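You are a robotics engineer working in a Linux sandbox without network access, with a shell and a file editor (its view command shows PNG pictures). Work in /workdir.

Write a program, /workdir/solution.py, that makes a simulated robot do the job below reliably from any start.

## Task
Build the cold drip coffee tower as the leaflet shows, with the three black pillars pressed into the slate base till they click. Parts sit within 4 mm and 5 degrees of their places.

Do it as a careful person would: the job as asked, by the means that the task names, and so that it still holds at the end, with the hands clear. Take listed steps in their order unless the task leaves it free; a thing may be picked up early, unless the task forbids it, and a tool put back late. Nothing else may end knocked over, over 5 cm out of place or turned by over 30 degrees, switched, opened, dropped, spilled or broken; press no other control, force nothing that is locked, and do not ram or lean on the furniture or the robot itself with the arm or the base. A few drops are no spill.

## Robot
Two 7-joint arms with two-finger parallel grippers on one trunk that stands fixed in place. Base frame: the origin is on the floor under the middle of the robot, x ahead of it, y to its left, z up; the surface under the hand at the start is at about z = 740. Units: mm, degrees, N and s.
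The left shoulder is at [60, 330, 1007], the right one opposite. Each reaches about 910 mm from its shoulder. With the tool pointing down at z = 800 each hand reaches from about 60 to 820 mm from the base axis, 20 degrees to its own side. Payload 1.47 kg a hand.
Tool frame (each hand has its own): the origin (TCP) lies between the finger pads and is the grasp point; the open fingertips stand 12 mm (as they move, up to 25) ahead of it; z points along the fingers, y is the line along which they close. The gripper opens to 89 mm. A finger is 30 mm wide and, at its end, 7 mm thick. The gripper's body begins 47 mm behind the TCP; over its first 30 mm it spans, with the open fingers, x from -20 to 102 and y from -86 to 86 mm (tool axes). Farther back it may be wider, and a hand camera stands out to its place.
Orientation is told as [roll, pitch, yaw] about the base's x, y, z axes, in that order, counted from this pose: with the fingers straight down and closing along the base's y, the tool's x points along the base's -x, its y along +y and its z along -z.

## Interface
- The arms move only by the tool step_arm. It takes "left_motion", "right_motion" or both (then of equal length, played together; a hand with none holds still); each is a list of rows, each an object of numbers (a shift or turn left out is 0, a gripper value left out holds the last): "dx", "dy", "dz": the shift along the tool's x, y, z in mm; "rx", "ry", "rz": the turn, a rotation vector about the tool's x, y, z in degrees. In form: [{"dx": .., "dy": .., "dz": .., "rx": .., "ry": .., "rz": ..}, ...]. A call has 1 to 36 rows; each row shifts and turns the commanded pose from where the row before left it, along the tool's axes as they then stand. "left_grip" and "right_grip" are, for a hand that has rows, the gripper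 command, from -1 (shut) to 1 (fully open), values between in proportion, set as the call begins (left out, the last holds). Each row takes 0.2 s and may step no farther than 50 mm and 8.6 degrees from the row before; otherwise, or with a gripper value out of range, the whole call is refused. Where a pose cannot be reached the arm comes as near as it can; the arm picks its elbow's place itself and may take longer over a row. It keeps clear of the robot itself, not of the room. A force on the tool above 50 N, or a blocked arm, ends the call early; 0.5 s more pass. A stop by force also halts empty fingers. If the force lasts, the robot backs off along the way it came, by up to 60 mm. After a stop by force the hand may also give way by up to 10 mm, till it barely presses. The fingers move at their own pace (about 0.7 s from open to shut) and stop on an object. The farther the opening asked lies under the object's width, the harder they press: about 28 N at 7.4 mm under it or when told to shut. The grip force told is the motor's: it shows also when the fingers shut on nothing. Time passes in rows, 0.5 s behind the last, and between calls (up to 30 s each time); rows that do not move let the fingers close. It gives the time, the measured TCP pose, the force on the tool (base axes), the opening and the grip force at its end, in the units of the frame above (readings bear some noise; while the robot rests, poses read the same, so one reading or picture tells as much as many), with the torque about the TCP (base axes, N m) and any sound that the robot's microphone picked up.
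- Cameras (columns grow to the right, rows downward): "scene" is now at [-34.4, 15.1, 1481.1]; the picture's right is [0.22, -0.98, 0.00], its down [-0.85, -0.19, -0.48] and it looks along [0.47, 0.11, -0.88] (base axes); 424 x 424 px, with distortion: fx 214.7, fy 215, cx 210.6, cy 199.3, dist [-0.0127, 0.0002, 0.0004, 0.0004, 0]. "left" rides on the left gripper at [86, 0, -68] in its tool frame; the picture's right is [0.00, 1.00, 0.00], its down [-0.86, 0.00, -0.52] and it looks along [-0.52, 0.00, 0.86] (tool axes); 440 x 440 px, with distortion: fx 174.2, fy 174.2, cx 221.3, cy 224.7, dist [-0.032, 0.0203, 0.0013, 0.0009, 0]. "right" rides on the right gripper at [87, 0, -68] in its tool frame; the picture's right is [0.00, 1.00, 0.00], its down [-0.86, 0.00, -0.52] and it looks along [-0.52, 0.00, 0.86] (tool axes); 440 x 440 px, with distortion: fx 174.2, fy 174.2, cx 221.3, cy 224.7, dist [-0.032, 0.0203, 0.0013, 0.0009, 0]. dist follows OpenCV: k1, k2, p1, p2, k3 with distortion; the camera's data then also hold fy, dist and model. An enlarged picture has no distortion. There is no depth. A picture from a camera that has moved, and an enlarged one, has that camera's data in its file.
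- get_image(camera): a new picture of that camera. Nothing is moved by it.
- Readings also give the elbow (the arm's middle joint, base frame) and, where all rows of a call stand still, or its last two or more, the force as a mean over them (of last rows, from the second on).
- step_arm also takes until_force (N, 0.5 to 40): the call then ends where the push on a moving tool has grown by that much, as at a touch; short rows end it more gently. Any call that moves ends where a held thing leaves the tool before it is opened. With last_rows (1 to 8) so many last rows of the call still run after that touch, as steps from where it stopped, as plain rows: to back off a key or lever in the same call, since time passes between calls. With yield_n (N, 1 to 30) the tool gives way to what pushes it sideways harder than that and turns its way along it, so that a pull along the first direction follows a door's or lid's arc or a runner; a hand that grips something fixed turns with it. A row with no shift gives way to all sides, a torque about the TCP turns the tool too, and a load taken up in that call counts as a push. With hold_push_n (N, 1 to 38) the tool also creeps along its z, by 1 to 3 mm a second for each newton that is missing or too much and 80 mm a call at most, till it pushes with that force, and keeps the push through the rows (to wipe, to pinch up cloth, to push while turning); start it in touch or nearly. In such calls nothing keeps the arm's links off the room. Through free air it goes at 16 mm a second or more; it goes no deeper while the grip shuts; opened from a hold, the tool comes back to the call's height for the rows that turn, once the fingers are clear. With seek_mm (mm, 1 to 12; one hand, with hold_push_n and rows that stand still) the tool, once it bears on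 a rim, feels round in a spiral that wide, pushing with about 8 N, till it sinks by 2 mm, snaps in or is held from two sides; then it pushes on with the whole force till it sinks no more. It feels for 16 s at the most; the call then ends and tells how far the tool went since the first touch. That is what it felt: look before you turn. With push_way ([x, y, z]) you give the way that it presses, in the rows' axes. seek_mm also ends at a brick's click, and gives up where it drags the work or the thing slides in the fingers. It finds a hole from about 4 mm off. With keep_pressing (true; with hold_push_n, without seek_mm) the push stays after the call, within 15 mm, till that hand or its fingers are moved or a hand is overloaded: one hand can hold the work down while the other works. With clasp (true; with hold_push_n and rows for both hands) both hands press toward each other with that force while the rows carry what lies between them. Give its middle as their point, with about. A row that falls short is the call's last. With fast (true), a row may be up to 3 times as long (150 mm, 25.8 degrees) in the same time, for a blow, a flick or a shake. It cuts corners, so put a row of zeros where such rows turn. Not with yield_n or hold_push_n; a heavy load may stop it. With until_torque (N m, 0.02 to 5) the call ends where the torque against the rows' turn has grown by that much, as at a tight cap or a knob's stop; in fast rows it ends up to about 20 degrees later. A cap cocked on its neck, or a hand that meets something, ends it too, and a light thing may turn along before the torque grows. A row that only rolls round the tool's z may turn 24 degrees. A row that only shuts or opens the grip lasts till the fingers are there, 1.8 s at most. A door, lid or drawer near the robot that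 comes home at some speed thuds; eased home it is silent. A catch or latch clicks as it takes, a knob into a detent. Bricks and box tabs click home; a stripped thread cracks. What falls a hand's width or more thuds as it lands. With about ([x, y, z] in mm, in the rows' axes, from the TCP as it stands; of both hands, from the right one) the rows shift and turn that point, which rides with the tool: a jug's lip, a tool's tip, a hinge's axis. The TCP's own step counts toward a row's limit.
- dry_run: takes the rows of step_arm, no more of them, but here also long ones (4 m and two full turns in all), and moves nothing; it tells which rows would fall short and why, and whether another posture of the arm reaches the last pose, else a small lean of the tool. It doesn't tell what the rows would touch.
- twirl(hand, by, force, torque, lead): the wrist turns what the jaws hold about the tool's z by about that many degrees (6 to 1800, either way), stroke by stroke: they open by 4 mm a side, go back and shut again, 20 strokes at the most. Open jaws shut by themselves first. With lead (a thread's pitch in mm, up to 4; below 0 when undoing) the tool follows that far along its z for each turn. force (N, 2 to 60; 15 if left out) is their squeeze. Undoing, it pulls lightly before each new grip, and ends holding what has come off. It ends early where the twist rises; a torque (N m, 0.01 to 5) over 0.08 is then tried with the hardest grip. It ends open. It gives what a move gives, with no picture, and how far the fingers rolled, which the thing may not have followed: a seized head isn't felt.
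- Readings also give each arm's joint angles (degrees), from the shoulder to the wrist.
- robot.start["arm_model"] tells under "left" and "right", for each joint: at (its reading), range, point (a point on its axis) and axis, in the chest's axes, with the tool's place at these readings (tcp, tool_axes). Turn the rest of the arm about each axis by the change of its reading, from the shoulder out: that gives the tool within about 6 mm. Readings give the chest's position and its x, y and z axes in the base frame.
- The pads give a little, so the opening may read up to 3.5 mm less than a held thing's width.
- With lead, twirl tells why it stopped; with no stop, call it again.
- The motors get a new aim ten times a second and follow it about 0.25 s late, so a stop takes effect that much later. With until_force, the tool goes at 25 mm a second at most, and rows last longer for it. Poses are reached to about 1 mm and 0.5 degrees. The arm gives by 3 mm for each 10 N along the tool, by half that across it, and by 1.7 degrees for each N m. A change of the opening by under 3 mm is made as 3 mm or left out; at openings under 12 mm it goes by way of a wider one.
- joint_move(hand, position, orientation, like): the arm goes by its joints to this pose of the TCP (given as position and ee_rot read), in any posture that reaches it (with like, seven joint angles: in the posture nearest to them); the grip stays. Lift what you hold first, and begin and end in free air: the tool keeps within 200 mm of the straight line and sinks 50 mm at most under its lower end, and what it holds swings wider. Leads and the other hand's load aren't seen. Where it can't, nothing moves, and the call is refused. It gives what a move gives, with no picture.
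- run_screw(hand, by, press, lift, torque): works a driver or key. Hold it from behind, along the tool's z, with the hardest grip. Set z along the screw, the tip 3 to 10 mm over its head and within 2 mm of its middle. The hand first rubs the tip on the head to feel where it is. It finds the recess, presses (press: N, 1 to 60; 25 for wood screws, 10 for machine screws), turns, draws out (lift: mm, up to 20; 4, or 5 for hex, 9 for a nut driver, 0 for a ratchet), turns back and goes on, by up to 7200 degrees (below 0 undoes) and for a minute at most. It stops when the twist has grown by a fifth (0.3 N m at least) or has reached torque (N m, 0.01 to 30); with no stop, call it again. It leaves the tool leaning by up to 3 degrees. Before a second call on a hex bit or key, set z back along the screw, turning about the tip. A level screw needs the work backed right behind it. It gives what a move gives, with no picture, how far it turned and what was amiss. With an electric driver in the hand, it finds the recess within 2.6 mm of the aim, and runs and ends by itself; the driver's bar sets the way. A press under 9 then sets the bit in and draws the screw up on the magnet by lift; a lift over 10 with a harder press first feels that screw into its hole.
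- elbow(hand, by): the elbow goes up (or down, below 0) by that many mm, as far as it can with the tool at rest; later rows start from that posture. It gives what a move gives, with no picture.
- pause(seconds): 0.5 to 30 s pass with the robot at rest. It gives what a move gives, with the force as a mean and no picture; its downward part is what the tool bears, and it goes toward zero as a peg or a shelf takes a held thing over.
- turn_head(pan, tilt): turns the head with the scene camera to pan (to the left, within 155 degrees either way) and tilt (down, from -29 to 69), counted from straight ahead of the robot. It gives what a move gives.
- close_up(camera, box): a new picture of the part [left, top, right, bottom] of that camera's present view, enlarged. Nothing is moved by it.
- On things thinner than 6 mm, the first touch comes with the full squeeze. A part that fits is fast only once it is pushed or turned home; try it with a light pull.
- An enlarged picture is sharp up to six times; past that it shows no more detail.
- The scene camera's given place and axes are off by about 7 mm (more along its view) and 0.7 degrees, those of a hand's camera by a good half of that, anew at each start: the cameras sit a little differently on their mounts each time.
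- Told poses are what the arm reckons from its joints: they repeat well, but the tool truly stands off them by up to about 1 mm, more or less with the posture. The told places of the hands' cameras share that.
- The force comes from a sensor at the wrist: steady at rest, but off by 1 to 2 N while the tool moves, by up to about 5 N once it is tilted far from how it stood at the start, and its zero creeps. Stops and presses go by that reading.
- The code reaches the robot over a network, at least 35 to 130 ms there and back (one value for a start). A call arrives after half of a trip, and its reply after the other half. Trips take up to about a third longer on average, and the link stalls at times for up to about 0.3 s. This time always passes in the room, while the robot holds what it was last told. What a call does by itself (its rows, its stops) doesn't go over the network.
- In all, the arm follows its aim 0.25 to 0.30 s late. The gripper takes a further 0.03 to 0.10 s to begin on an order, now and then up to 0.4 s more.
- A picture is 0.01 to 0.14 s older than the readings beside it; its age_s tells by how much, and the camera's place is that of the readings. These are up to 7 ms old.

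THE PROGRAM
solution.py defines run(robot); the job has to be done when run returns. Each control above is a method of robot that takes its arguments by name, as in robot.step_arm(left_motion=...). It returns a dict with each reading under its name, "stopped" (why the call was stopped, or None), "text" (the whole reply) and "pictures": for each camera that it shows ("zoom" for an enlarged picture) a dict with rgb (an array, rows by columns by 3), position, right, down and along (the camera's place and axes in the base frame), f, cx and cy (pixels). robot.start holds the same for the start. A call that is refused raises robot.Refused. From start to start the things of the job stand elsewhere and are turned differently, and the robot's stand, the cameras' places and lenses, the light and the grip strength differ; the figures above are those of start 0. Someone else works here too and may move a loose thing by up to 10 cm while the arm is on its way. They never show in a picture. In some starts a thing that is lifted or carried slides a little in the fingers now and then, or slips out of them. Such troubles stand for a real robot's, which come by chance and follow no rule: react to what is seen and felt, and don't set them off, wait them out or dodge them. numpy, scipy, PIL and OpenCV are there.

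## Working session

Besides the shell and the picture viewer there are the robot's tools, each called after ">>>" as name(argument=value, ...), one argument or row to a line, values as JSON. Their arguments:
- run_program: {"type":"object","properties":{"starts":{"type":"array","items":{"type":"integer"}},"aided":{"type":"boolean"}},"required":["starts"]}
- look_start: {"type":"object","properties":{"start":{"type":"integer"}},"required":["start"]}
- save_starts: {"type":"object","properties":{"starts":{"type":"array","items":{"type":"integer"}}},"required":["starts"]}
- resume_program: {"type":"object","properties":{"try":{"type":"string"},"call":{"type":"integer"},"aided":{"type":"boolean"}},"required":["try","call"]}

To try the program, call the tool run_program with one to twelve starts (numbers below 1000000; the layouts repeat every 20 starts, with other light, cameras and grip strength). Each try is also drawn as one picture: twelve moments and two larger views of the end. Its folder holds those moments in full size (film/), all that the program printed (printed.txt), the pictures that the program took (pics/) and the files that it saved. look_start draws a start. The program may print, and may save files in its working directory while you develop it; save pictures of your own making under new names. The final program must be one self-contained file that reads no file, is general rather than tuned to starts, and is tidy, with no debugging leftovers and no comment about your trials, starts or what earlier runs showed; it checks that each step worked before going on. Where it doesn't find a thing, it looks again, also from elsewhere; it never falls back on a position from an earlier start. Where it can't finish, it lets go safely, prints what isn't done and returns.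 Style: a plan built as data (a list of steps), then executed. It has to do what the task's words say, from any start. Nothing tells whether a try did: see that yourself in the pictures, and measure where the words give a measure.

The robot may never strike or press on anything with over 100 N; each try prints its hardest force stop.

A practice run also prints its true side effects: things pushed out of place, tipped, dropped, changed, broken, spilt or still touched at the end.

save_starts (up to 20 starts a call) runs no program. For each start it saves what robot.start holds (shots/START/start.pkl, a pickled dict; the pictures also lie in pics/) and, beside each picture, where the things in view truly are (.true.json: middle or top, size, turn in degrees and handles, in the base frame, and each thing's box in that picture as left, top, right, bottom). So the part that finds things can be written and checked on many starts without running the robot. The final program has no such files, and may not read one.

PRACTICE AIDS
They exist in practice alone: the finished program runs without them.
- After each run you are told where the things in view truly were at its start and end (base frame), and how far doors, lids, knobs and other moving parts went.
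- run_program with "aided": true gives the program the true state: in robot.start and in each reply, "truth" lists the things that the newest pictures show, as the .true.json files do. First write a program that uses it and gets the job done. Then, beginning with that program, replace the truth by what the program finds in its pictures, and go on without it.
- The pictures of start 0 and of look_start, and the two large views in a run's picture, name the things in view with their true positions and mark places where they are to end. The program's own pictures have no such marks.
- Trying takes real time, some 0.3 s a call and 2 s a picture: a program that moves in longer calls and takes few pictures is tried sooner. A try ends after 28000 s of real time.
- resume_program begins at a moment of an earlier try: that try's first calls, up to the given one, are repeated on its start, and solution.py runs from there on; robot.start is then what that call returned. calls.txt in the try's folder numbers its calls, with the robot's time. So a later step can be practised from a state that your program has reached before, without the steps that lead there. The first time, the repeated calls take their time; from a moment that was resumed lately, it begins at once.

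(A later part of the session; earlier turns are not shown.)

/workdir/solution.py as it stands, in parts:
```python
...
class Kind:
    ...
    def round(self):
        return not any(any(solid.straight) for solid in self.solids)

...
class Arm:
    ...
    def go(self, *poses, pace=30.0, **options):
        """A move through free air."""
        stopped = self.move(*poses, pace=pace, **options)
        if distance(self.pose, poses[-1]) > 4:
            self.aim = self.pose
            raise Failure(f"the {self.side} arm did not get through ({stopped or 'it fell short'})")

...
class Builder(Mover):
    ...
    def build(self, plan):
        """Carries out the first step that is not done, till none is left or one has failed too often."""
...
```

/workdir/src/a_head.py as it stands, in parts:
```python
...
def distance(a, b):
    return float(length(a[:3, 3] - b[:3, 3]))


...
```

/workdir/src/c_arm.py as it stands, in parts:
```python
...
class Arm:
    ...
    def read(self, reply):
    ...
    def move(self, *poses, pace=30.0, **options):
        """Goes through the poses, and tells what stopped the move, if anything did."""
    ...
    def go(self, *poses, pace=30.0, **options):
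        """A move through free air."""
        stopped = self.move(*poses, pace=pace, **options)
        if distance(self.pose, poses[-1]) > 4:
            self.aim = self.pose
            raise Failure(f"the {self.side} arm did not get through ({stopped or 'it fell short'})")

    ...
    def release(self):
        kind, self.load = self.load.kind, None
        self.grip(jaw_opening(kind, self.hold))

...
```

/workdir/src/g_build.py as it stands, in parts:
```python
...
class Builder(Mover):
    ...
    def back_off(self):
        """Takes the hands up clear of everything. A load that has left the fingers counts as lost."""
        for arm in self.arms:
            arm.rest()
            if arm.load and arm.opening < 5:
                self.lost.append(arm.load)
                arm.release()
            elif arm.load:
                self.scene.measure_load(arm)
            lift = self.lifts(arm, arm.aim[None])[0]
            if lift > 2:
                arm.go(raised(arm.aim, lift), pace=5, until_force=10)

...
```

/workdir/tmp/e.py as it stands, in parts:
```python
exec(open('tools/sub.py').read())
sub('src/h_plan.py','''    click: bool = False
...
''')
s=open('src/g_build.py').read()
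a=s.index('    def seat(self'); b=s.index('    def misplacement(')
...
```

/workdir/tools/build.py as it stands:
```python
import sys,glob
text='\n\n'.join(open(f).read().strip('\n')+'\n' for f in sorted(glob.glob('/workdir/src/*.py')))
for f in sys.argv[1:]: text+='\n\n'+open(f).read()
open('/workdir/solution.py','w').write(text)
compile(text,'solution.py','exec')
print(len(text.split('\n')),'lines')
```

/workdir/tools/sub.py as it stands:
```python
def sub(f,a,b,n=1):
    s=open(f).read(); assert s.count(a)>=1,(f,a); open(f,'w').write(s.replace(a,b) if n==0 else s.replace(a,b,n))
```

View /workdir/tmp/m.png

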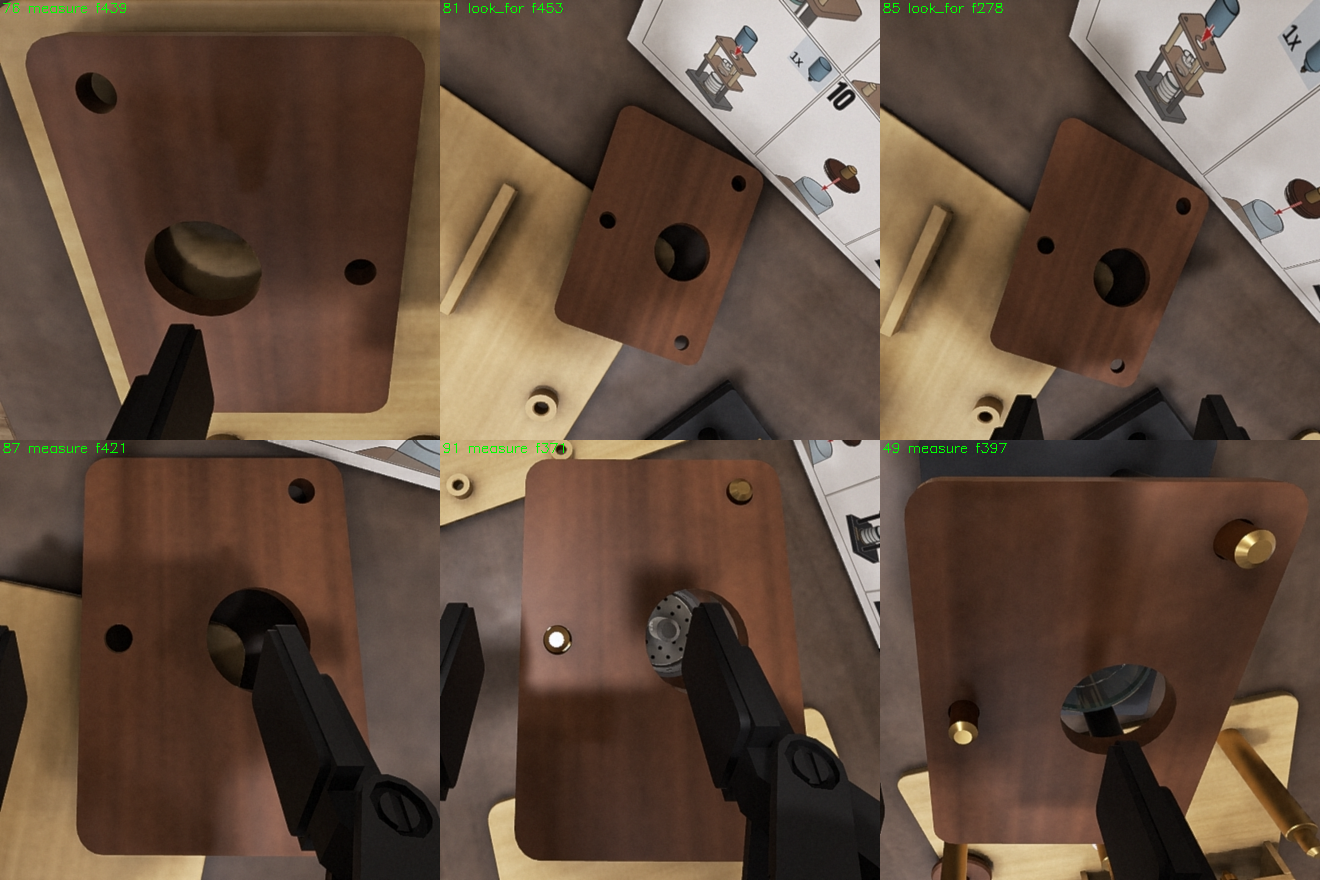

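View /workdir/runs/019_start1043/film.png

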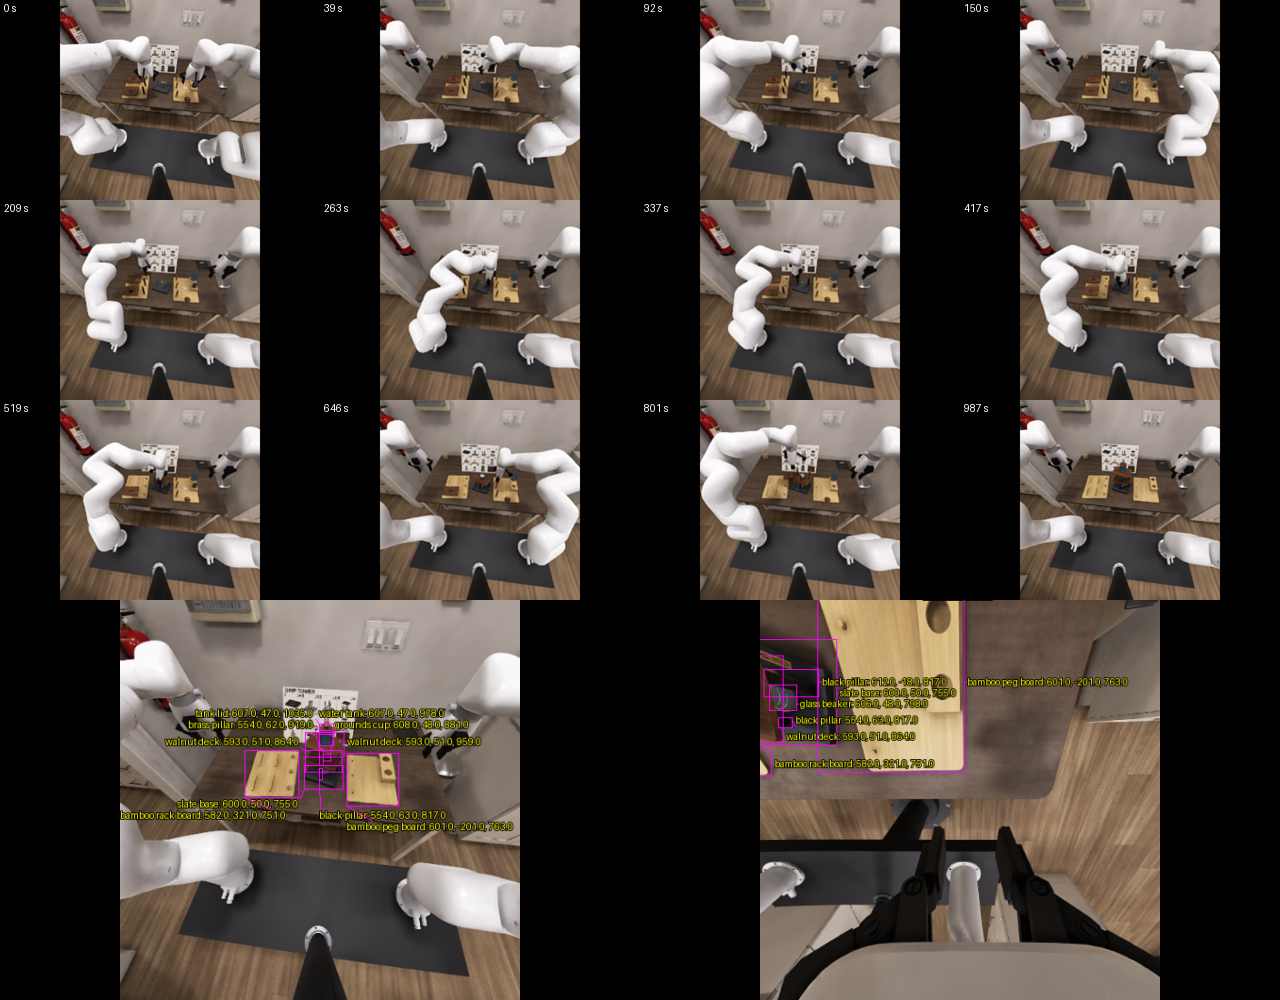

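```bash
cd /workdir && sed -n 122,172p runs/019_start1040/log.txt | cut -c1-250
```

```text
  #70 219.5 l n4  [557.3, 219.8, 892.0] [0.0, -0.6, -169.9] F [0.0, 0.3, 0.0] M [-0.04, 0.01, 0.01] op 17.6 J [-3, 13, 16, 114, -4, 54, 26] 
  #71 221.4 l n7 {'until_force': 6} [557.2, 220.4, 863.2] [0.0, -0.6, -169.9] F [0.0, 0.1, -0.1] M [0.0, -0.01, 0.02] op 17.6 J [-2, 16, 16, 116, -5, 50, 26] 
  #72 222.4 l n2  [557.6, 219.0, 863.1] [0.0, -0.6, -169.9] F [0.2, 0.2, 0.0] M [-0.02, 0.03, 0.01] op 17.6 J [-2, 16, 16, 116, -5, 50, 26] 
  #73 223.4 l n2  [557.2, 220.3, 863.0] [0.0, -0.6, -169.9] F [-0.1, 0.0, 0.3] M [0.01, -0.02, 0.01] op 17.6 J [-2, 16, 16, 116, -5, 50, 26] 
  #74 224.4 l n2  [557.5, 219.2, 863.0] [0.0, -0.6, -169.9] F [0.0, 0.1, 0.1] M [0.0, 0.0, 0.01] op 17.6 J [-2, 16, 16, 116, -5, 50, 26] 
PRESS_HOME left  
  #75 226.3 l n14 {'until_force': 3.5} [557.8, 220.1, 859.4] [-0.1, -0.6, -169.9] F [-0.2, 0.7, 0.6] M [-0.02, -0.02, 0.02] op 17.6 J [-2, 16, 16, 116, -5, 49, 26] stopped in row 7 (left hand): touch
  #76 227.3 l n2  [558.0, 220.0, 859.4] [-0.1, -0.7, -169.9] F [-1.6, 0.8, 3.9] M [0.02, 0.08, 0.02] op 17.6 J [-2, 16, 15, 116, -5, 50, 26] 
  #77 228.2 l n2  [557.8, 220.4, 859.4] [0.2, -0.6, -169.9] F [-1.7, 1.8, 7.0] M [0.1, 0.13, 0.02] op 17.6 J [-2, 16, 16, 116, -5, 49, 26] 
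  #78 229.2 l n2  [558.1, 220.5, 859.3] [0.2, -0.6, -169.9] F [-2.5, 1.6, 10.4] M [0.1, 0.17, 0.02] op 17.6 J [-2, 16, 16, 116, -5, 49, 26] 
  #79 230.2 l n2  [558.1, 220.5, 859.1] [0.0, -0.7, -169.9] F [-0.4, 2.4, 0.1] M [0.22, 0.09, 0.01] op 17.6 J [-2, 16, 15, 116, -5, 49, 26] 
SEEK left
  #80 247.3 l n5 {'hold_push_n': 6, 'seek_mm': 4} [553.0, 223.0, 852.9] [1.6, -0.1, -170.4] F [2.6, -1.3, 5.3] M [-0.18, -0.23, 0.03] op 17.6 J [-3, 15, 15, 119, -3, 46, 24] the left tool went since the first touch: [-5.5, 2.5, -4.7]
  #81 248.5 l n3  [552.1, 223.3, 852.8] [1.7, -0.6, -170.5] F [5.0, -2.3, -2.2] M [-0.24, -0.32, 0.02] op 17.6 J [-3, 15, 15, 119, -3, 47, 23] 
  #82 249.5 l n2  [551.9, 222.0, 852.9] [0.8, -0.6, -170.2] F [2.8, -1.9, 1.6] M [-0.28, -0.25, -0.01] op 17.6 J [-2, 15, 15, 118, -4, 47, 25] 
  #83 250.4 l n2  [552.0, 221.0, 852.8] [0.2, -0.5, -170.0] F [0.7, -1.8, 5.3] M [-0.19, -0.13, 0.03] op 17.6 J [-2, 15, 15, 118, -5, 48, 26] 
  #84 251.4 l n2  [552.2, 221.0, 852.8] [0.2, -0.6, -170.1] F [-0.9, -1.2, 9.0] M [-0.2, 0.02, 0.01] op 17.6 J [-2, 16, 15, 118, -5, 48, 26] 
  #85 252.4 l n2  [553.0, 220.3, 852.5] [0.0, -0.6, -170.1] F [-2.3, -0.3, 13.0] M [-0.04, 0.16, 0.01] op 17.6 J [-2, 16, 15, 118, -5, 48, 26] 
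  #86 253.3 l n2  [553.2, 220.3, 852.4] [0.0, -0.5, -170.1] F [-2.4, -0.2, 15.6] M [-0.08, 0.13, 0.01] op 17.6 J [-2, 16, 15, 118, -5, 48, 26] 
  #87 254.3 l n2  [553.2, 220.4, 852.1] [0.2, -0.3, -169.9] F [-1.5, -1.1, 16.5] M [-0.15, 0.03, -0.03] op 17.6 J [-2, 16, 15, 118, -5, 47, 26] 
  #88 255.3 l n2  [553.4, 220.3, 851.8] [0.2, -0.3, -169.8] F [-2.3, -0.8, 19.5] M [-0.13, 0.11, 0.01] op 17.6 J [-2, 16, 15, 118, -5, 47, 26] 
  #89 256.2 l n2  [553.4, 220.8, 848.1] [0.3, -0.1, -170.0] F [0.8, -0.9, 17.1] M [-0.12, -0.04, 0.02] op 17.6 J [-2, 16, 15, 118, -5, 46, 26] heard: snap
  #90 257.2 l n2  [553.3, 221.0, 848.1] [0.4, -0.1, -170.0] F [0.7, -1.6, 20.4] M [-0.13, 0.05, 0.03] op 17.6 J [-2, 16, 15, 118, -5, 46, 26] 
  #91 258.6 l n4  [553.2, 221.1, 848.1] [0.5, 0.0, -170.1] F [5.0, -2.1, -0.4] M [-0.21, -0.26, 0.03] op 17.6 J [-2, 16, 15, 119, -5, 46, 26] 
  #92 260.2 l n1 {'left_grip': -0.06} [553.2, 221.0, 848.1] [0.4, 0.0, -170.1] F [0.1, 0.3, 0.2] M [-0.03, 0.01, 0.02] op 42.4 J [-2, 16, 15, 118, -5, 46, 26] 
  #93 263.5 l n14  [551.8, 223.3, 924.0] [-0.1, -0.6, -170.1] F [-0.1, -0.2, 0.1] M [0.04, -0.02, 0.01] op 42.4 J [-2, 9, 15, 113, -3, 58, 24] 
STRAIGHTEN left first black pillar black pillar 
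  #94 263.5 close_up left
    see[23] slate base share 0.62 n270 col 0.55 moved [-0.3  0.8  0.1] tilt 0.0 err [ 0.2 -1.9  0.1] ttilt 0 1s
  #95 263.5 close_up left
    see[24] black pillar share 0.59 n174 col 0.63 moved [-1.  -0.4  0.3] tilt 1.5 err [-1.9 -2.5  0.2] ttilt 3 1s
    misplaced 6.2
  #96 266.1 l n2  [550.7, 223.2, 923.8] [0.4, 0.5, -170.1] F [-0.2, 0.2, 0.2] M [-0.02, -0.04, 0.01] op 42.4 J [-2, 8, 15, 115, -2, 57, 24] 
  #97 270.0 l n17 {'until_force': 6} [549.1, 224.6, 848.6] [0.4, 0.4, -170.1] F [-0.1, 0.1, 0.2] M [0.01, -0.02, 0.01] op 42.4 J [-2, 15, 14, 120, -5, 45, 25] 
FAILURE in close_on the left arm did not get through (it fell short)
BACK_OFF 
  #98 271.7 r n0 {'seconds': 1} [380.4, -236.0, 1079.7] [0.0, 5.2, -163.6] F [-0.1, 0.0, 0.2] M [0.01, -0.01, -0.01] op 77.5 J [6, -33, 8, 129, 5, 78, -5] 
  #99 275.7 l n17 {'until_force': 10} [548.4, 224.7, 923.9] [0.4, 0.5, -170.1] F [-0.1, 0.2, 0.1] M [-0.02, -0.02, 0.01] op 42.4 J [-2, 8, 15, 115, -2, 57, 24] 
  #100 277.3 r n0 {'seconds': 1} [380.4, -236.0, 1079.7] [0.0, 5.2, -163.6] F [-0.2, 0.0, 0.2] M [0.01, -0.02, -0.01] op 77.5 J [6, -33, 8, 129, 5, 78, -5] 
CARRY_OUT second black pillar 
    chose left lean 0 at [522. 328. 815.] tilt 0
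  #101 288.1 l n17  [520.9, 328.4, 922.1] [0.0, 0.0, 70.3] F [0.0, 0.0, 0.3] M [-0.01, -0.01, 0.0] op 42.4 J [-12, 1, 13, 123, 0, 56, -109] 
  #102 288.1 close_up left
    see[25] black pillar share 0.66 n179 col 0.55 moved [0.1 0.7 0.1] tilt 0.2 err [ 0.8 -1.5  0.1] ttilt 0 1s
  #103 289.8 l n2  [521.0, 328.2, 922.1] [0.0, 0.0, 70.3] F [-0.2, -0.3, 0.2] M [0.05, -0.03, 0.01] op 42.4 J [-12, 1, 13, 123, 0, 56, -109] 
  #104 293.8 l n17 {'until_force': 6} [521.1, 328.8, 847.3] [0.1, 0.0, 70.3] F [-0.1, 0.3, 0.1] M [-0.04, -0.01, 0.02] op 42.4 J [-12, 8, 12, 128, -3, 44, -108] 
  #105 294.7 l n2  [521.2, 328.8, 847.4] [0.0, 0.0, 70.3] F [-0.2, 0.4, 0.2] M [-0.04, -0.02, 0.02] op 42.4 J [-12, 8, 12, 128, -3, 44, -108] 
  #106 295.7 l n2  [521.2, 328.8, 847.4] [0.0, 0.0, 70.3] F [-0.1, 0.2, 0.3] M [-0.02, -0.02, 0.01] op 42.4 J [-12, 8, 12, 128, -3, 44, -108] 
  #107 296.7 l n2  [522.4, 328.1, 847.4] [0.0, 0.0, 70.3] F [-0.3, -0.1, 0.3] M [0.03, -0.05, 0.01] op 42.4 J [-12, 9, 12, 128, -3, 44, -107] 
  #108 297.9 l n1 {'left_grip': -1.0} [522.3, 328.1, 847.5] [0.1, 0.0, 70.3] F [-0.5, -0.1, 0.4] M [0.03, -0.04, 0.01] op 17.6 J [-12, 9, 12, 128, -3, 44, -107] 
  #109 300.2 l n9 {'until_force': 10} [522.6, 327.9, 875.4] [0.0, 0.0, 70.3] F [-0.1, 0.1, -0.3] M [-0.01, -0.01, 0.01] op 17.6 J [-12, 6, 12, 126, -2, 48, -108] 
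```

```bash
cd /workdir && for s in 1050 1051; do echo == $s; grep -v '^  #' runs/019_start$s/log.txt | grep -A32 'has slipped' | grep -v 'share 0.[0-3]' | cut -c1-150; grep -B2 'has slipped' runs/019_start$s/log.txt | grep '^  #' | cut -c1-240; done
```

```text
== 1050
FAILURE in fetch the walnut deck has slipped
BACK_OFF 
LOOK_FOR walnut deck 
    see[42] walnut deck share 0.71 n377 col 0.77 at [526.6 406.3 764.8] tilt 0.2 err [ 1.  -1.2 -0.2] ttilt 0 3s
    see[42] walnut deck share 0.71 n377 col 0.77 at [526.6 406.3 764.5] tilt 0.4 err [ 1.1 -1.2 -0.5] ttilt 0 3s
    see[42] walnut deck share 0.71 n377 col 0.77 at [526.6 406.3 764.9] tilt 0.2 err [ 1.1 -1.2 -0.1] ttilt 0 1s
    see[44] walnut deck share 0.78 n362 col 0.82 at [526.4 406.1 764.8] tilt 0.1 err [ 0.9 -1.4 -0.2] ttilt 0 2s
    see[44] walnut deck share 0.44 n362 col 0.78 at [527.  407.1 759.8] tilt 8.3 err [ 1.4 -0.5 -3.5] ttilt 0 1s
    see[44] walnut deck share 0.78 n362 col 0.82 at [526.4 406.1 764.9] tilt 0.1 err [ 0.9 -1.4 -0.1] ttilt 0 1s
CARRY_OUT lower deck 
    chose left lean 0 at [526. 406. 765.] tilt 0
    see[45] black pillar share 0.70 n174 col 0.51 moved [-0.2 -0.1  0. ] tilt 0.3 err [ 0.9 -1.8  0.8] ttilt 0 1s
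    see[45] black pillar share 0.55 n175 col 0.51 moved [-0.1  0.1  0. ] tilt 0.7 err [ 0.7 -2.6 -0. ] ttilt 1 1s
    see[45] black pillar share 0.62 n174 col 0.55 moved [-0.3  0.1  0. ] tilt 0.8 err [ 1.3 -1.9  0.4] ttilt 1 1s
    see[46] walnut deck share 0.76 n167 col 0.71 moved [-0.5  0.2  0. ] tilt 0.1 err [ 0.4 -1.2  0. ] ttilt 0 0s
    load[47] walnut deck moved [ 0.5 -0.  -0.3] tilt 0.0 err [ 0.3 -1.1  0.4] ttilt 0
    see[48] black pillar share 0.64 n174 col 0.56 moved [-0.2 -0.4  0. ] tilt 0.5 err [ 0.5 -3.  -0. ] ttilt 1 1s
    load[49] walnut deck moved [-0.6 -1.5  0.4] tilt 0.4 err [ 0.5 -0.8  0.2] ttilt 0
LOWER left  
    see[50] walnut deck share 0.69 n143 col 0.66 moved [ 0.2 -0.7  0.1] tilt 0.1 err [ 0.3 -1.8  0.7] ttilt 0 0s
    misplaced 1.3
CARRY_OUT grounds cup 
    chose right lean 12 at [ 637. -236.  798.] tilt 0
    see[51] grounds cup share 0.51 n251 col 0.36 moved [-1.6 -0.2 -0.1] tilt 0.3 err [-0.2 -1.1  0.4] ttilt 0 1s
    load[52] grounds cup moved [-0.7 -1.4 -0.3] tilt 0.6 err [-1.  -1.6  0.4] ttilt 0
    see[53] walnut deck share 0.68 n135 col 0.75 moved [-0.4  0.3 -0.1] tilt 0.1 err [-0.3 -1.6  0.6] ttilt 0 0s
    load[54] grounds cup moved [-1.  -0.9  0.1] tilt 0.3 err [ 0.2 -1.3 -0.6] ttilt 0
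LOWER right  
    see[55] grounds cup share 0.56 n231 col 0.46 moved [ 0.2  0.1 -0. ] tilt 0.3 err [ 0.3 -1.3 -0.2] ttilt 0 1s
    misplaced 0.8
CARRY_OUT drip screen 
--
FAILURE in put the water tank has slipped
BACK_OFF 
LOOK_FOR water tank 
    see[85] water tank share 0.58 n534 col 0.56 at [ 733.5 -234.   800.2] tilt 0.2 err [ 0.5 -1.   0.2] ttilt 0 2s
    see[85] water tank share 0.58 n534 col 0.55 at [ 733.4 -234.   800.9] tilt 0.0 err [ 0.4 -1.   0.9] ttilt 0 1s
    see[87] water tank share 0.65 n404 col 0.66 at [ 733.1 -234.2  799.7] tilt 0.3 err [ 0.1 -1.2 -0.3] ttilt 0 2s
    see[87] water tank share 0.64 n422 col 0.67 at [ 733.1 -234.2  799.7] tilt 0.3 err [ 0.1 -1.2 -0.3] ttilt 0 1s
CARRY_OUT water tank 
    chose right lean 22 at [ 733. -234.  800.] tilt 0
    see[88] water tank share 0.70 n180 col 0.68 moved [-0.1 -0.1 -0.3] tilt 0.1 err [-0.  -1.2 -0.3] ttilt 0 0s
    load[89] water tank moved [ 0.4 -0.4  0.4] tilt 0.6 err [ 0.7 -1.4  0. ] ttilt 1
    see[90] walnut deck share 0.56 n164 col 0.73 moved [-0.2  0.1 -0.2] tilt 0.2 err [-0.1 -1.   0.4] ttilt 0 0s
    load[91] water tank moved [-0.6 -1.  -5.9] tilt 0.8 err [ 0.3 -1.3  0.1] ttilt 1
LOWER right  
    see[92] water tank share 0.71 n180 col 0.61 moved [-0.  -0.3  0. ] tilt 0.3 err [ 0.4 -1.3 -0. ] ttilt 0 0s
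    misplaced 1.4
CARRY_OUT lid 
    chose right lean 22 at [ 488. -211.  764.] tilt 0
    see[93] tank lid share 0.77 n174 col 0.86 moved [-2.6  1.5 -0. ] tilt 0.1 err [ 1.2 -0.6  0.5] ttilt 0 0s
  #170 400.2 l n1 {'left_grip': -1.0} [571.0, 407.2, 781.8] [0.3, 0.3, 91.9] F [-0.4, -0.5, 0.1] M [0.05, -0.05, -0.01] op 50.3 J [-15, 25, 6, 117, -4, 38, -94] 
  #171 402.1 l n9 {'until_force': 10} [571.3, 407.1, 807.8] [0.2, 0.3, 91.9] F [-0.2, -0.7, 0.0] M [0.1, -0.01, 0.0] op 17.8 J [-15, 22, 7, 117, -3, 42, -94] stopped in row 8 (left hand): the held thing left the tool
  #336 789.7 r n4  [730.8, -236.6, 909.1] [0.0, 22.1, -128.5] F [-1.0, -0.6, 0.2] M [0.08, -0.13, -0.02] op 40.7 J [-1, 33, 6, 86, 18, 47, -58] stopped in row 4 (right hand): the held thing left the tool
== 1051
FAILURE in put the brass pillar has slipped
BACK_OFF 
LOOK_FOR brass pillar 
    see[56] brass pillar share 0.51 n343 col 0.83 at [596.4 -43.8 798.7] tilt 0.0 err [-2.6  0.2  1.7] ttilt 0 2s
    see[56] brass pillar share 0.51 n343 col 0.83 at [596.4 -43.8 798.7] tilt 0.0 err [-2.6  0.2  1.7] ttilt 0 2s
    see[56] brass pillar share 0.50 n465 col 0.22 at [538.9  45.7 766. ] tilt 90.5 err [ 17.9 105.7 -31. ] ttilt 0 8s
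    see[58] brass pillar share 0.61 n342 col 0.72 at [596.6 -43.8 799. ] tilt 0.1 err [-2.4  0.2  2. ] ttilt 0 1s
    see[58] brass pillar share 0.61 n342 col 0.72 at [596.6 -43.8 799. ] tilt 0.1 err [-2.4  0.2  2. ] ttilt 0 1s
    see[58] brass pillar share 0.41 n331 col 0.63 at [602.3 -49.7 798.5] tilt 13.3 err [ 3.3 -5.7  1.5] ttilt 0 2s
CARRY_OUT first brass pillar 
    chose right lean 0 at [597. -44. 798.] tilt 0
    see[59] brass pillar share 0.75 n160 col 0.74 moved [-0.7  0.5  0.1] tilt 0.2 err [-3.1  0.8  0.6] ttilt 0 0s
    load[60] brass pillar moved [-0.1  0.3  0.3] tilt 0.3 err [-2.4  1.7  0.2] ttilt 0
    see[61] black pillar share 0.70 n40 col 0.32 moved [-0.6  1.2  0. ] tilt 0.2 err [-2.4  1.  -0. ] ttilt 0 1s
    load[62] brass pillar moved [ 0.2  0.1 -0.1] tilt 0.1 err [-2.4  0.7  0.6] ttilt 0
LOWER right  
    see[63] brass pillar share 0.75 n147 col 0.46 moved [ 0.2 -0.3  0.1] tilt 0.3 err [-2.5  0.1 -0. ] ttilt 0 0s
    misplaced 0.8
CARRY_OUT second brass pillar 
    chose right lean 12 at [519. -58. 798.] tilt 0
    see[64] brass pillar share 0.56 n162 col 0.79 moved [ 0.4 -0.2  0. ] tilt 0.4 err [-1.6  1.5  0.5] ttilt 0 0s
  #223 566.6 r n3  [628.4, -59.3, 860.6] [-0.1, 0.1, 130.2] F [0.3, -0.3, -0.8] M [0.04, 0.06, -0.02] op 17.6 J [20, 37, 8, 83, -6, 60, 78] 
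  #224 568.1 r n13  [562.7, -28.5, 907.5] [-0.2, 0.0, 155.7] F [0.1, -0.6, -0.5] M [0.07, 0.06, -0.02] op 0.0 J [19, 26, 14, 94, -7, 61, 60] stopped in row 5 (right hand): the held thing left the tool
```

```bash
cd /workdir && cat tools/press.py | head -30; for f in runs/019_start*/log.txt; do echo $f seeks $(grep -c '^SEEK' $f) presses $(grep -c '^PRESS' $f) lowers $(grep -c '^LOWER' $f) mis $(grep misplaced $f | awk '{print $2}' | tr '\n' ' '); done
```

```text
"""press.py RUNDIR...: one line for each press or lowering"""
import sys,re
for run in sys.argv[1:]:
    L=open(run+'/log.txt').read().split('\n'); out=[]
    i=0
    while i<len(L):
        if L[i].startswith('CARRY_OUT'): name=L[i][10:].strip()
        if L[i].startswith(('PRESS_HOME','LOWER')):
            j=i+1; row=[]
            while j<len(L) and (L[j].startswith(('  #','SEEK'))) and '_grip' not in L[j] and 'close_up' not in L[j]:
                if L[j].startswith('SEEK'): row.append('SEEK')
                else:
                    m=re.search(r'\[([-\d.]+), ([-\d.]+), ([-\d.]+)\] \[.*?\] F \[([-\d.]+), ([-\d.]+), ([-\d.]+)\]',L[j]); v=list(map(float,m.groups()))
                    row.append(f"{v[2]:.1f}/{v[5]:.0f}"+('!' if 'snap' in L[j] else '')+(f"(side{max(abs(v[3]),abs(v[4])):.0f})" if max(abs(v[3]),abs(v[4]))>3.5 else ''))
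                j+=1
            if len(row)>1: print(run[-12:],name[:12],' '.join(row))
            i=j-1
        i+=1
runs/019_start1040/log.txt seeks 1 presses 3 lowers 11 mis 1.0 6.2 2.5 0.6 2.7 0.8 1.4 0.8 1.3 0.4 1.0 1.0 0.7 1.2 0.5
runs/019_start1043/log.txt seeks 1 presses 3 lowers 10 mis 1.0 2.2 1.8 0.4 4.9 2.3 0.9 1.6 0.7 0.9 2.1 1.8 0.9 1.2 0.6 0.2
runs/019_start1045/log.txt seeks 0 presses 3 lowers 11 mis 1.1 1.2 3.1 0.7 0.9 0.4 1.1 0.8 0.5 0.6 0.9 1.3 1.0 0.6
runs/019_start1048/log.txt seeks 0 presses 3 lowers 10 mis 1.4 2.2 1.5 2.7 2.4 1.2 0.5 0.7 0.9 1.6 0.8 0.9 1.3 0.9 0.6 0.4
runs/019_start1050/log.txt seeks 0 presses 3 lowers 10 mis 0.6 1.8 3.3 1.8 1.6 1.3 0.8 1.6 0.5 1.8 0.6 0.5 1.4 1.1
runs/019_start1051/log.txt seeks 0 presses 3 lowers 10 mis 0.9 1.2 1.8 1.2 1.1 1.6 1.0 0.8 0.6 0.6 0.7 0.6 0.8
runs/019_start1052/log.txt seeks 0 presses 3 lowers 10 mis 1.2 0.6 1.2 3.5 2.1 1.7 0.9 0.5 1.0 0.4 1.2 1.6 0.6 0.7 0.6
runs/019_start1054/log.txt seeks 0 presses 3 lowers 10 mis 1.2 2.0 1.3 0.9 0.6 1.2 0.8 0.6 0.8 0.8 1.1 0.7 0.9
runs/019_start1055/log.txt seeks 0 presses 3 lowers 10 mis 1.2 4.2 1.0 2.6 1.0 1.4 2.0 1.9 1.0 1.7 1.1 0.7 0.8 1.2 0.8
runs/019_start1057/log.txt seeks 0 presses 3 lowers 12 mis 1.2 4.2 1.5 0.7 3.7 1.4 1.9 0.7 1.2 1.2 1.0 0.8 0.4 0.7 0.8
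runs/019_start1058/log.txt seeks 0 presses 3 lowers 10 mis 0.9 1.7 4.1 1.1 1.5 1.1 1.8 0.3 0.6 0.9 0.7 1.3 1.0 0.9
runs/019_start1059/log.txt seeks 0 presses 3 lowers 10 mis 1.3 4.3 1.6 2.1 1.5 2.7 0.9 1.2 0.8 1.2 0.9 0.6 1.1 0.9 0.9 0.8
```

```bash
cd /workdir && cat runs/01[789]_start*/log.txt | grep -A1 '^LOWER' | grep '^  #' | awk '{t=($0 ~ /touch/)?"touch":"none"; c[t]++} END{for(k in c) print k, c[k]}'; cat runs/01[789]_start*/log.txt | grep -E -A1 '^LOWER|^CARRY_OUT' | grep -E '^CARRY|until_force.: 3.5' | grep -B1 -v -E 'touch|^CARRY' | cut -c1-200 | head -20; grep -l 'not where it was' runs/01[1-479]*/log.txt | while read f; do echo $f; grep 'not where it was\|missed' $f; done
```

```text
none 2
touch 240
CARRY_OUT drip screen 
  #259 563.1 r n21 {'until_force': 3.5} [593.3, 165.6, 936.4] [0.2, 20.1, -140.1] F [-0.1, -0.1, 2.9] M [-0.09, 0.0, 0.01] op 12.1 J [25, 42, 28, 72, -25, 50, 16] 
--
CARRY_OUT grounds cup 
  #231 534.7 r n26 {'until_force': 3.5} [492.7, 196.0, 913.6] [0.2, 11.9, -119.8] F [-0.3, 0.2, 1.7] M [0.05, -0.09, -0.04] op 48.4 J [50, 36, 0, 80, 3, 53, -12] 
runs/014_start0/log.txt
FAILURE in close_on the fingers missed the drip screen
FAILURE in fetch the drip screen is not where it was
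```

```bash
cd /workdir && for s in 1040 1045 1057; do echo == $s; awk '/^CARRY_OUT/{n=$0} /^LOWER/{c[n]++} END{for(k in c) if(c[k]>1) print k, c[k]}' runs/019_start$s/log.txt; done; grep -n -A26 'CARRY_OUT.*' runs/019_start1057/log.txt | head -0; python3 tools/press.py runs/019_start1040 runs/019_start1045 runs/019_start1057 | grep -v black | cut -c1-200
```

```text
== 1040
CARRY_OUT water tank  2
== 1045
CARRY_OUT upper deck  2
== 1057
CARRY_OUT lower deck  3
19_start1040 drip screen 939.6/1 943.8/0
19_start1040 water tank 1026.4/1 1026.4/4 1036.7/-1
19_start1045 drip screen 937.7/0 943.3/-0
19_start1045 upper deck 982.0/0 982.1/6 997.7/-1
19_start1057 lower deck 888.4/0 888.4/6 911.1/-1
19_start1057 lower deck 910.5/0 910.1/5 916.7/-1
19_start1057 drip screen 938.1/1 940.8/0
```

```bash
cd /workdir && python3 - <<'E'
exec(open('tools/sub.py').read())
sub('src/c_arm.py','''        """A move through free air."""
        stopped = self.move(*poses, pace=pace, **options)
''','''        """A move through free air. After a push the arm's own aim may differ from ours, so a miss is made up for."""
        stopped = self.move(*poses, pace=pace, **options)
        if not stopped and distance(self.pose, poses[-1]) > 2.5:
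            self.aim = self.pose
            stopped = self.move(poses[-1], pace=5, **options)
''')
sub('src/g_build.py','''            if arm.load and arm.opening < 5:
                self.lost.append(arm.load)
''','''            if arm.load in self.tower.values():
                arm.release()
            elif arm.load and arm.opening < 5:
                self.lost.append(arm.load)
''')
sub('src/g_build.py','''"""Takes the hands up clear of everything. A load that has left the fingers counts as lost."""''','''"""Lets go of the tower and takes the hands up. A load that has left the fingers counts as lost."""''')
E
python3 tools/build.py; awk 'length>120{print FILENAME": "FNR": "length}' src/*.py; sed -n '/def back_off/,/def find_lost/p' src/g_build.py; cat tools/mock.py | head -80
```

```text
1541 lines
    def back_off(self):
        """Lets go of the tower and takes the hands up. A load that has left the fingers counts as lost."""
        for arm in self.arms:
            arm.rest()
            if arm.load in self.tower.values():
                arm.release()
            elif arm.load and arm.opening < 5:
                self.lost.append(arm.load)
                arm.release()
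            elif arm.load:
                self.scene.measure_load(arm)
            lift = self.lifts(arm, arm.aim[None])[0]
            if lift > 2:
                arm.go(raised(arm.aim, lift), pace=5, until_force=10)

    def find_lost(self):
"""Offline check of the planner: ideal robot, truth as sight. mock.py [fall] starts..."""
import sys,glob,pickle,json,os,time
os.environ['OMP_NUM_THREADS']='1'; os.environ['OPENBLAS_NUM_THREADS']='1'
for f in sorted(glob.glob('/workdir/src/*.py')): exec(compile(open(f).read(),f,'exec'))
src=open('/workdir/tmp/dev_log.py').read()
exec(src[src.index('KINDS ='):src.index('class Spy')]); exec(src[src.index('def truth_pose'):src.index('SHOTS = []')])
FALL=sys.argv[1]=='fall'
class Mock:
    Refused=KeyError
    def __init__(s,n):
        s.start=pickle.load(open(f'/workdir/shots/{n}/start.pkl','rb'))
        s.truth=[t for f in sorted(glob.glob(f'/workdir/shots/{n}/pics/*.true.json')) for t in json.load(open(f))['things']]
        if not any('rack' in t['name'] for t in s.truth):
            c=[t for t in s.truth if 'peg' in t['name']][0]['centre']; s.truth.append(dict(name='bamboo rack board',centre=[c[0],c[1]+530,751],size=[250,320,22],yaw=-90,tilt=0))
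        s.things=[]
        for t in s.truth:
            if t['name'] in KINDS:
                P=truth_pose(t)
                if not any(x.kind.name==t['name'] and distance(x.pose,P)<30 for x in s.things): s.things.append(Thing(KINDS[t['name']],P))
ST={}
Camera.look=lambda s,p:1
def ff(s,v):
    T=R.things; s.base=[t for t in T if t.kind is BASE][0]; s.boards=[t for t in T if t.kind in KITS]
    c=np.mean([b.pose for b in s.boards],0)[:3,3]
    s.fixtures=[Thing(LEAFLET,shift(175)@shift(*c)),*(Thing(CLUTTER,b.pose) for b in s.boards)]
def fk(s,board,v):
    if len(v)<2: ST['bad'].append('kit views')
    s.parts+=[t for t in R.things if t.kind in KITS[board.kind]]
    s.fixtures=[t for t in s.fixtures if t.kind is not CLUTTER or distance(t.pose,board.pose)>1]
def cal(s,v):
    if len(v)<4: ST['bad'].append('calib views')
Scene.find_furniture=ff; Scene.find_kit=fk; Scene.calibrate=cal; Scene.measure=lambda *a:[]; Scene.measure_load=lambda *a:None
def fa(s,t,v,c,span):
    if len(v)<2: ST['bad'].append('find views')
    return [Match(t.pose,1,200,1)]
Scene.sightings=fa
def move(s,*poses,pace=30.,**o):
    rows=s.rows(poses,pace); ST['t']+=len(rows)*.2+.8
    way=np.array([blend(a,b,k) for a,b in zip([s.aim,*poses],poses) for k in (.5,1)])
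    q,p,strain=s.postures(way)
    ST['stretch']=max(ST['stretch'],length(p[:,5]-s.shoulder).max()); ST['j6']=min(ST['j6'],q[:,5].min()); ST['j7']=max(ST['j7'],abs(q[:,6]).max()); ST['j5']=max(ST['j5'],abs(q[:,4]).max())
    if np.isinf(strain).any(): ST['bad'].append((ST['step'],s.side,way[np.isinf(strain)][0][:3,3].round().tolist(),q[np.isinf(strain)][0].round().tolist()))
    s.aim=s.pose=poses[-1]; s.joints=q[-1]
    if s.load: s.load.pose=s.pose@s.hold
Arm.move=move
def grip(s,o): s.opening=o or ST['w']; ST['t']+=1.2
Arm.grip=grip; Arm.rest=lambda s:None
Arm.swing_to=lambda s,p:(setattr(s,'aim',p),setattr(s,'pose',p))
Builder.lower=Builder.press_home=lambda s,arm,seated:(arm.move(seated,pace=1.2),True)[1]
_c=Builder.close_on
def close_on(s,arm,thing,grasp,*start):
    ST['w']=jaw_width(thing.kind,grasp)
    ST['out'].append(f"{thing.kind.name.split()[-1][:3]}:{arm.side[0]}{180-tilt(grasp):.0f}"); _c(s,arm,thing,grasp,*start)
Builder.close_on=close_on
for n in map(int,sys.argv[1+FALL:]):
    ST.update(t=0,stretch=0,j6=180,j7=0,j5=0,bad=[],out=[],step='look'); t0=time.time(); rng=np.random.default_rng(n)
    R=Mock(n); b=Builder(R)
    try:
        b.look_round()
        for step in PLAN:
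            ST['step']=step.name
            if FALL and step.kind.round:
                t=[p for p in b.scene.parts if p.kind is step.kind and p not in b.tower.values()][0]; b.begun=t; k=t.kind; old=t.pose
                for _ in range(200):
                    c=old[:3,3]+rng.uniform(-100,100,3); t.pose=shift(*c)@turn(z=rng.uniform(0,360))@turn(y={LID:139,SCREEN:122}.get(k,90))@shift(z=-k.height/2)
                    pts=apply(t.pose,k.skin); g=b.scene.ground(t.middle[None],t)[0]; t.pose=raised(t.pose,g-pts[:,2].min())
                    if lift_needed(apply(t.pose[None],k.skin),b.scene.besides(t),0)[0]<1: break
                b.look_for(t)
                try: b.choose(step)
                except Failure: ST['out'].append('NOGRASP'); t.pose=old
            b.carry_out(step)
        b.withdraw()
    except Failure as e: print('   FAIL',e)
    print(n,' '.join(ST['out']),*[f"{k}={ST[k]:.0f}" for k in ('t','stretch','j5','j6','j7')],f'cpu{time.time()-t0:.0f}',ST['bad'][:3],flush=True)
```

```bash
cd /workdir
cat > tools/judge.py <<'E'
"""judge.py < text with 'truly, at the end' lines : offsets of each part from its place"""
import sys,re,numpy as np
for line in sys.stdin:
    P=[(m[1].strip(),np.array(eval(m[2])),float(m[3])) for m in re.finditer(r'([a-z ]+) middle (\[.*?\]), turned ([-\d.]+)',line)]
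    if not P: continue
    _,c,yaw=[p for p in P if p[0]=='slate base'][0]; a=np.radians(yaw); R=np.array([[np.cos(a),-np.sin(a)],[np.sin(a),np.cos(a)]])
    S=[(-62,-22),(62,-22),(0,56)]
    W={'glass beaker':[(0,0,798)],'black pillar':[(*s,817) for s in S],'brass pillar':[(*s,918.5) for s in S],'walnut deck':[(0,15.5,864),(0,15.5,959)],'grounds cup':[(0,0,880.5)],'drip screen':[(0,0,910)],'water tank':[(0,0,978)],'tank lid':[(0,0,1034.5)]}
    E=[(round(float(min(np.linalg.norm(p-[*(c[:2]+R@[x,y-7.5]),z]) for x,y,z in W[n])),1),n) for n,p,_ in P if n in W]
    print(c,yaw,len(E),'parts; worst',sorted(E)[-2:],'deck turn',[(t-yaw+180)%360-180 for n,_,t in P if 'deck' in n])
E
python3 tools/build.py; grep -n 'pickle\|open(\|truth' solution.py
```

```text
1541 lines
```

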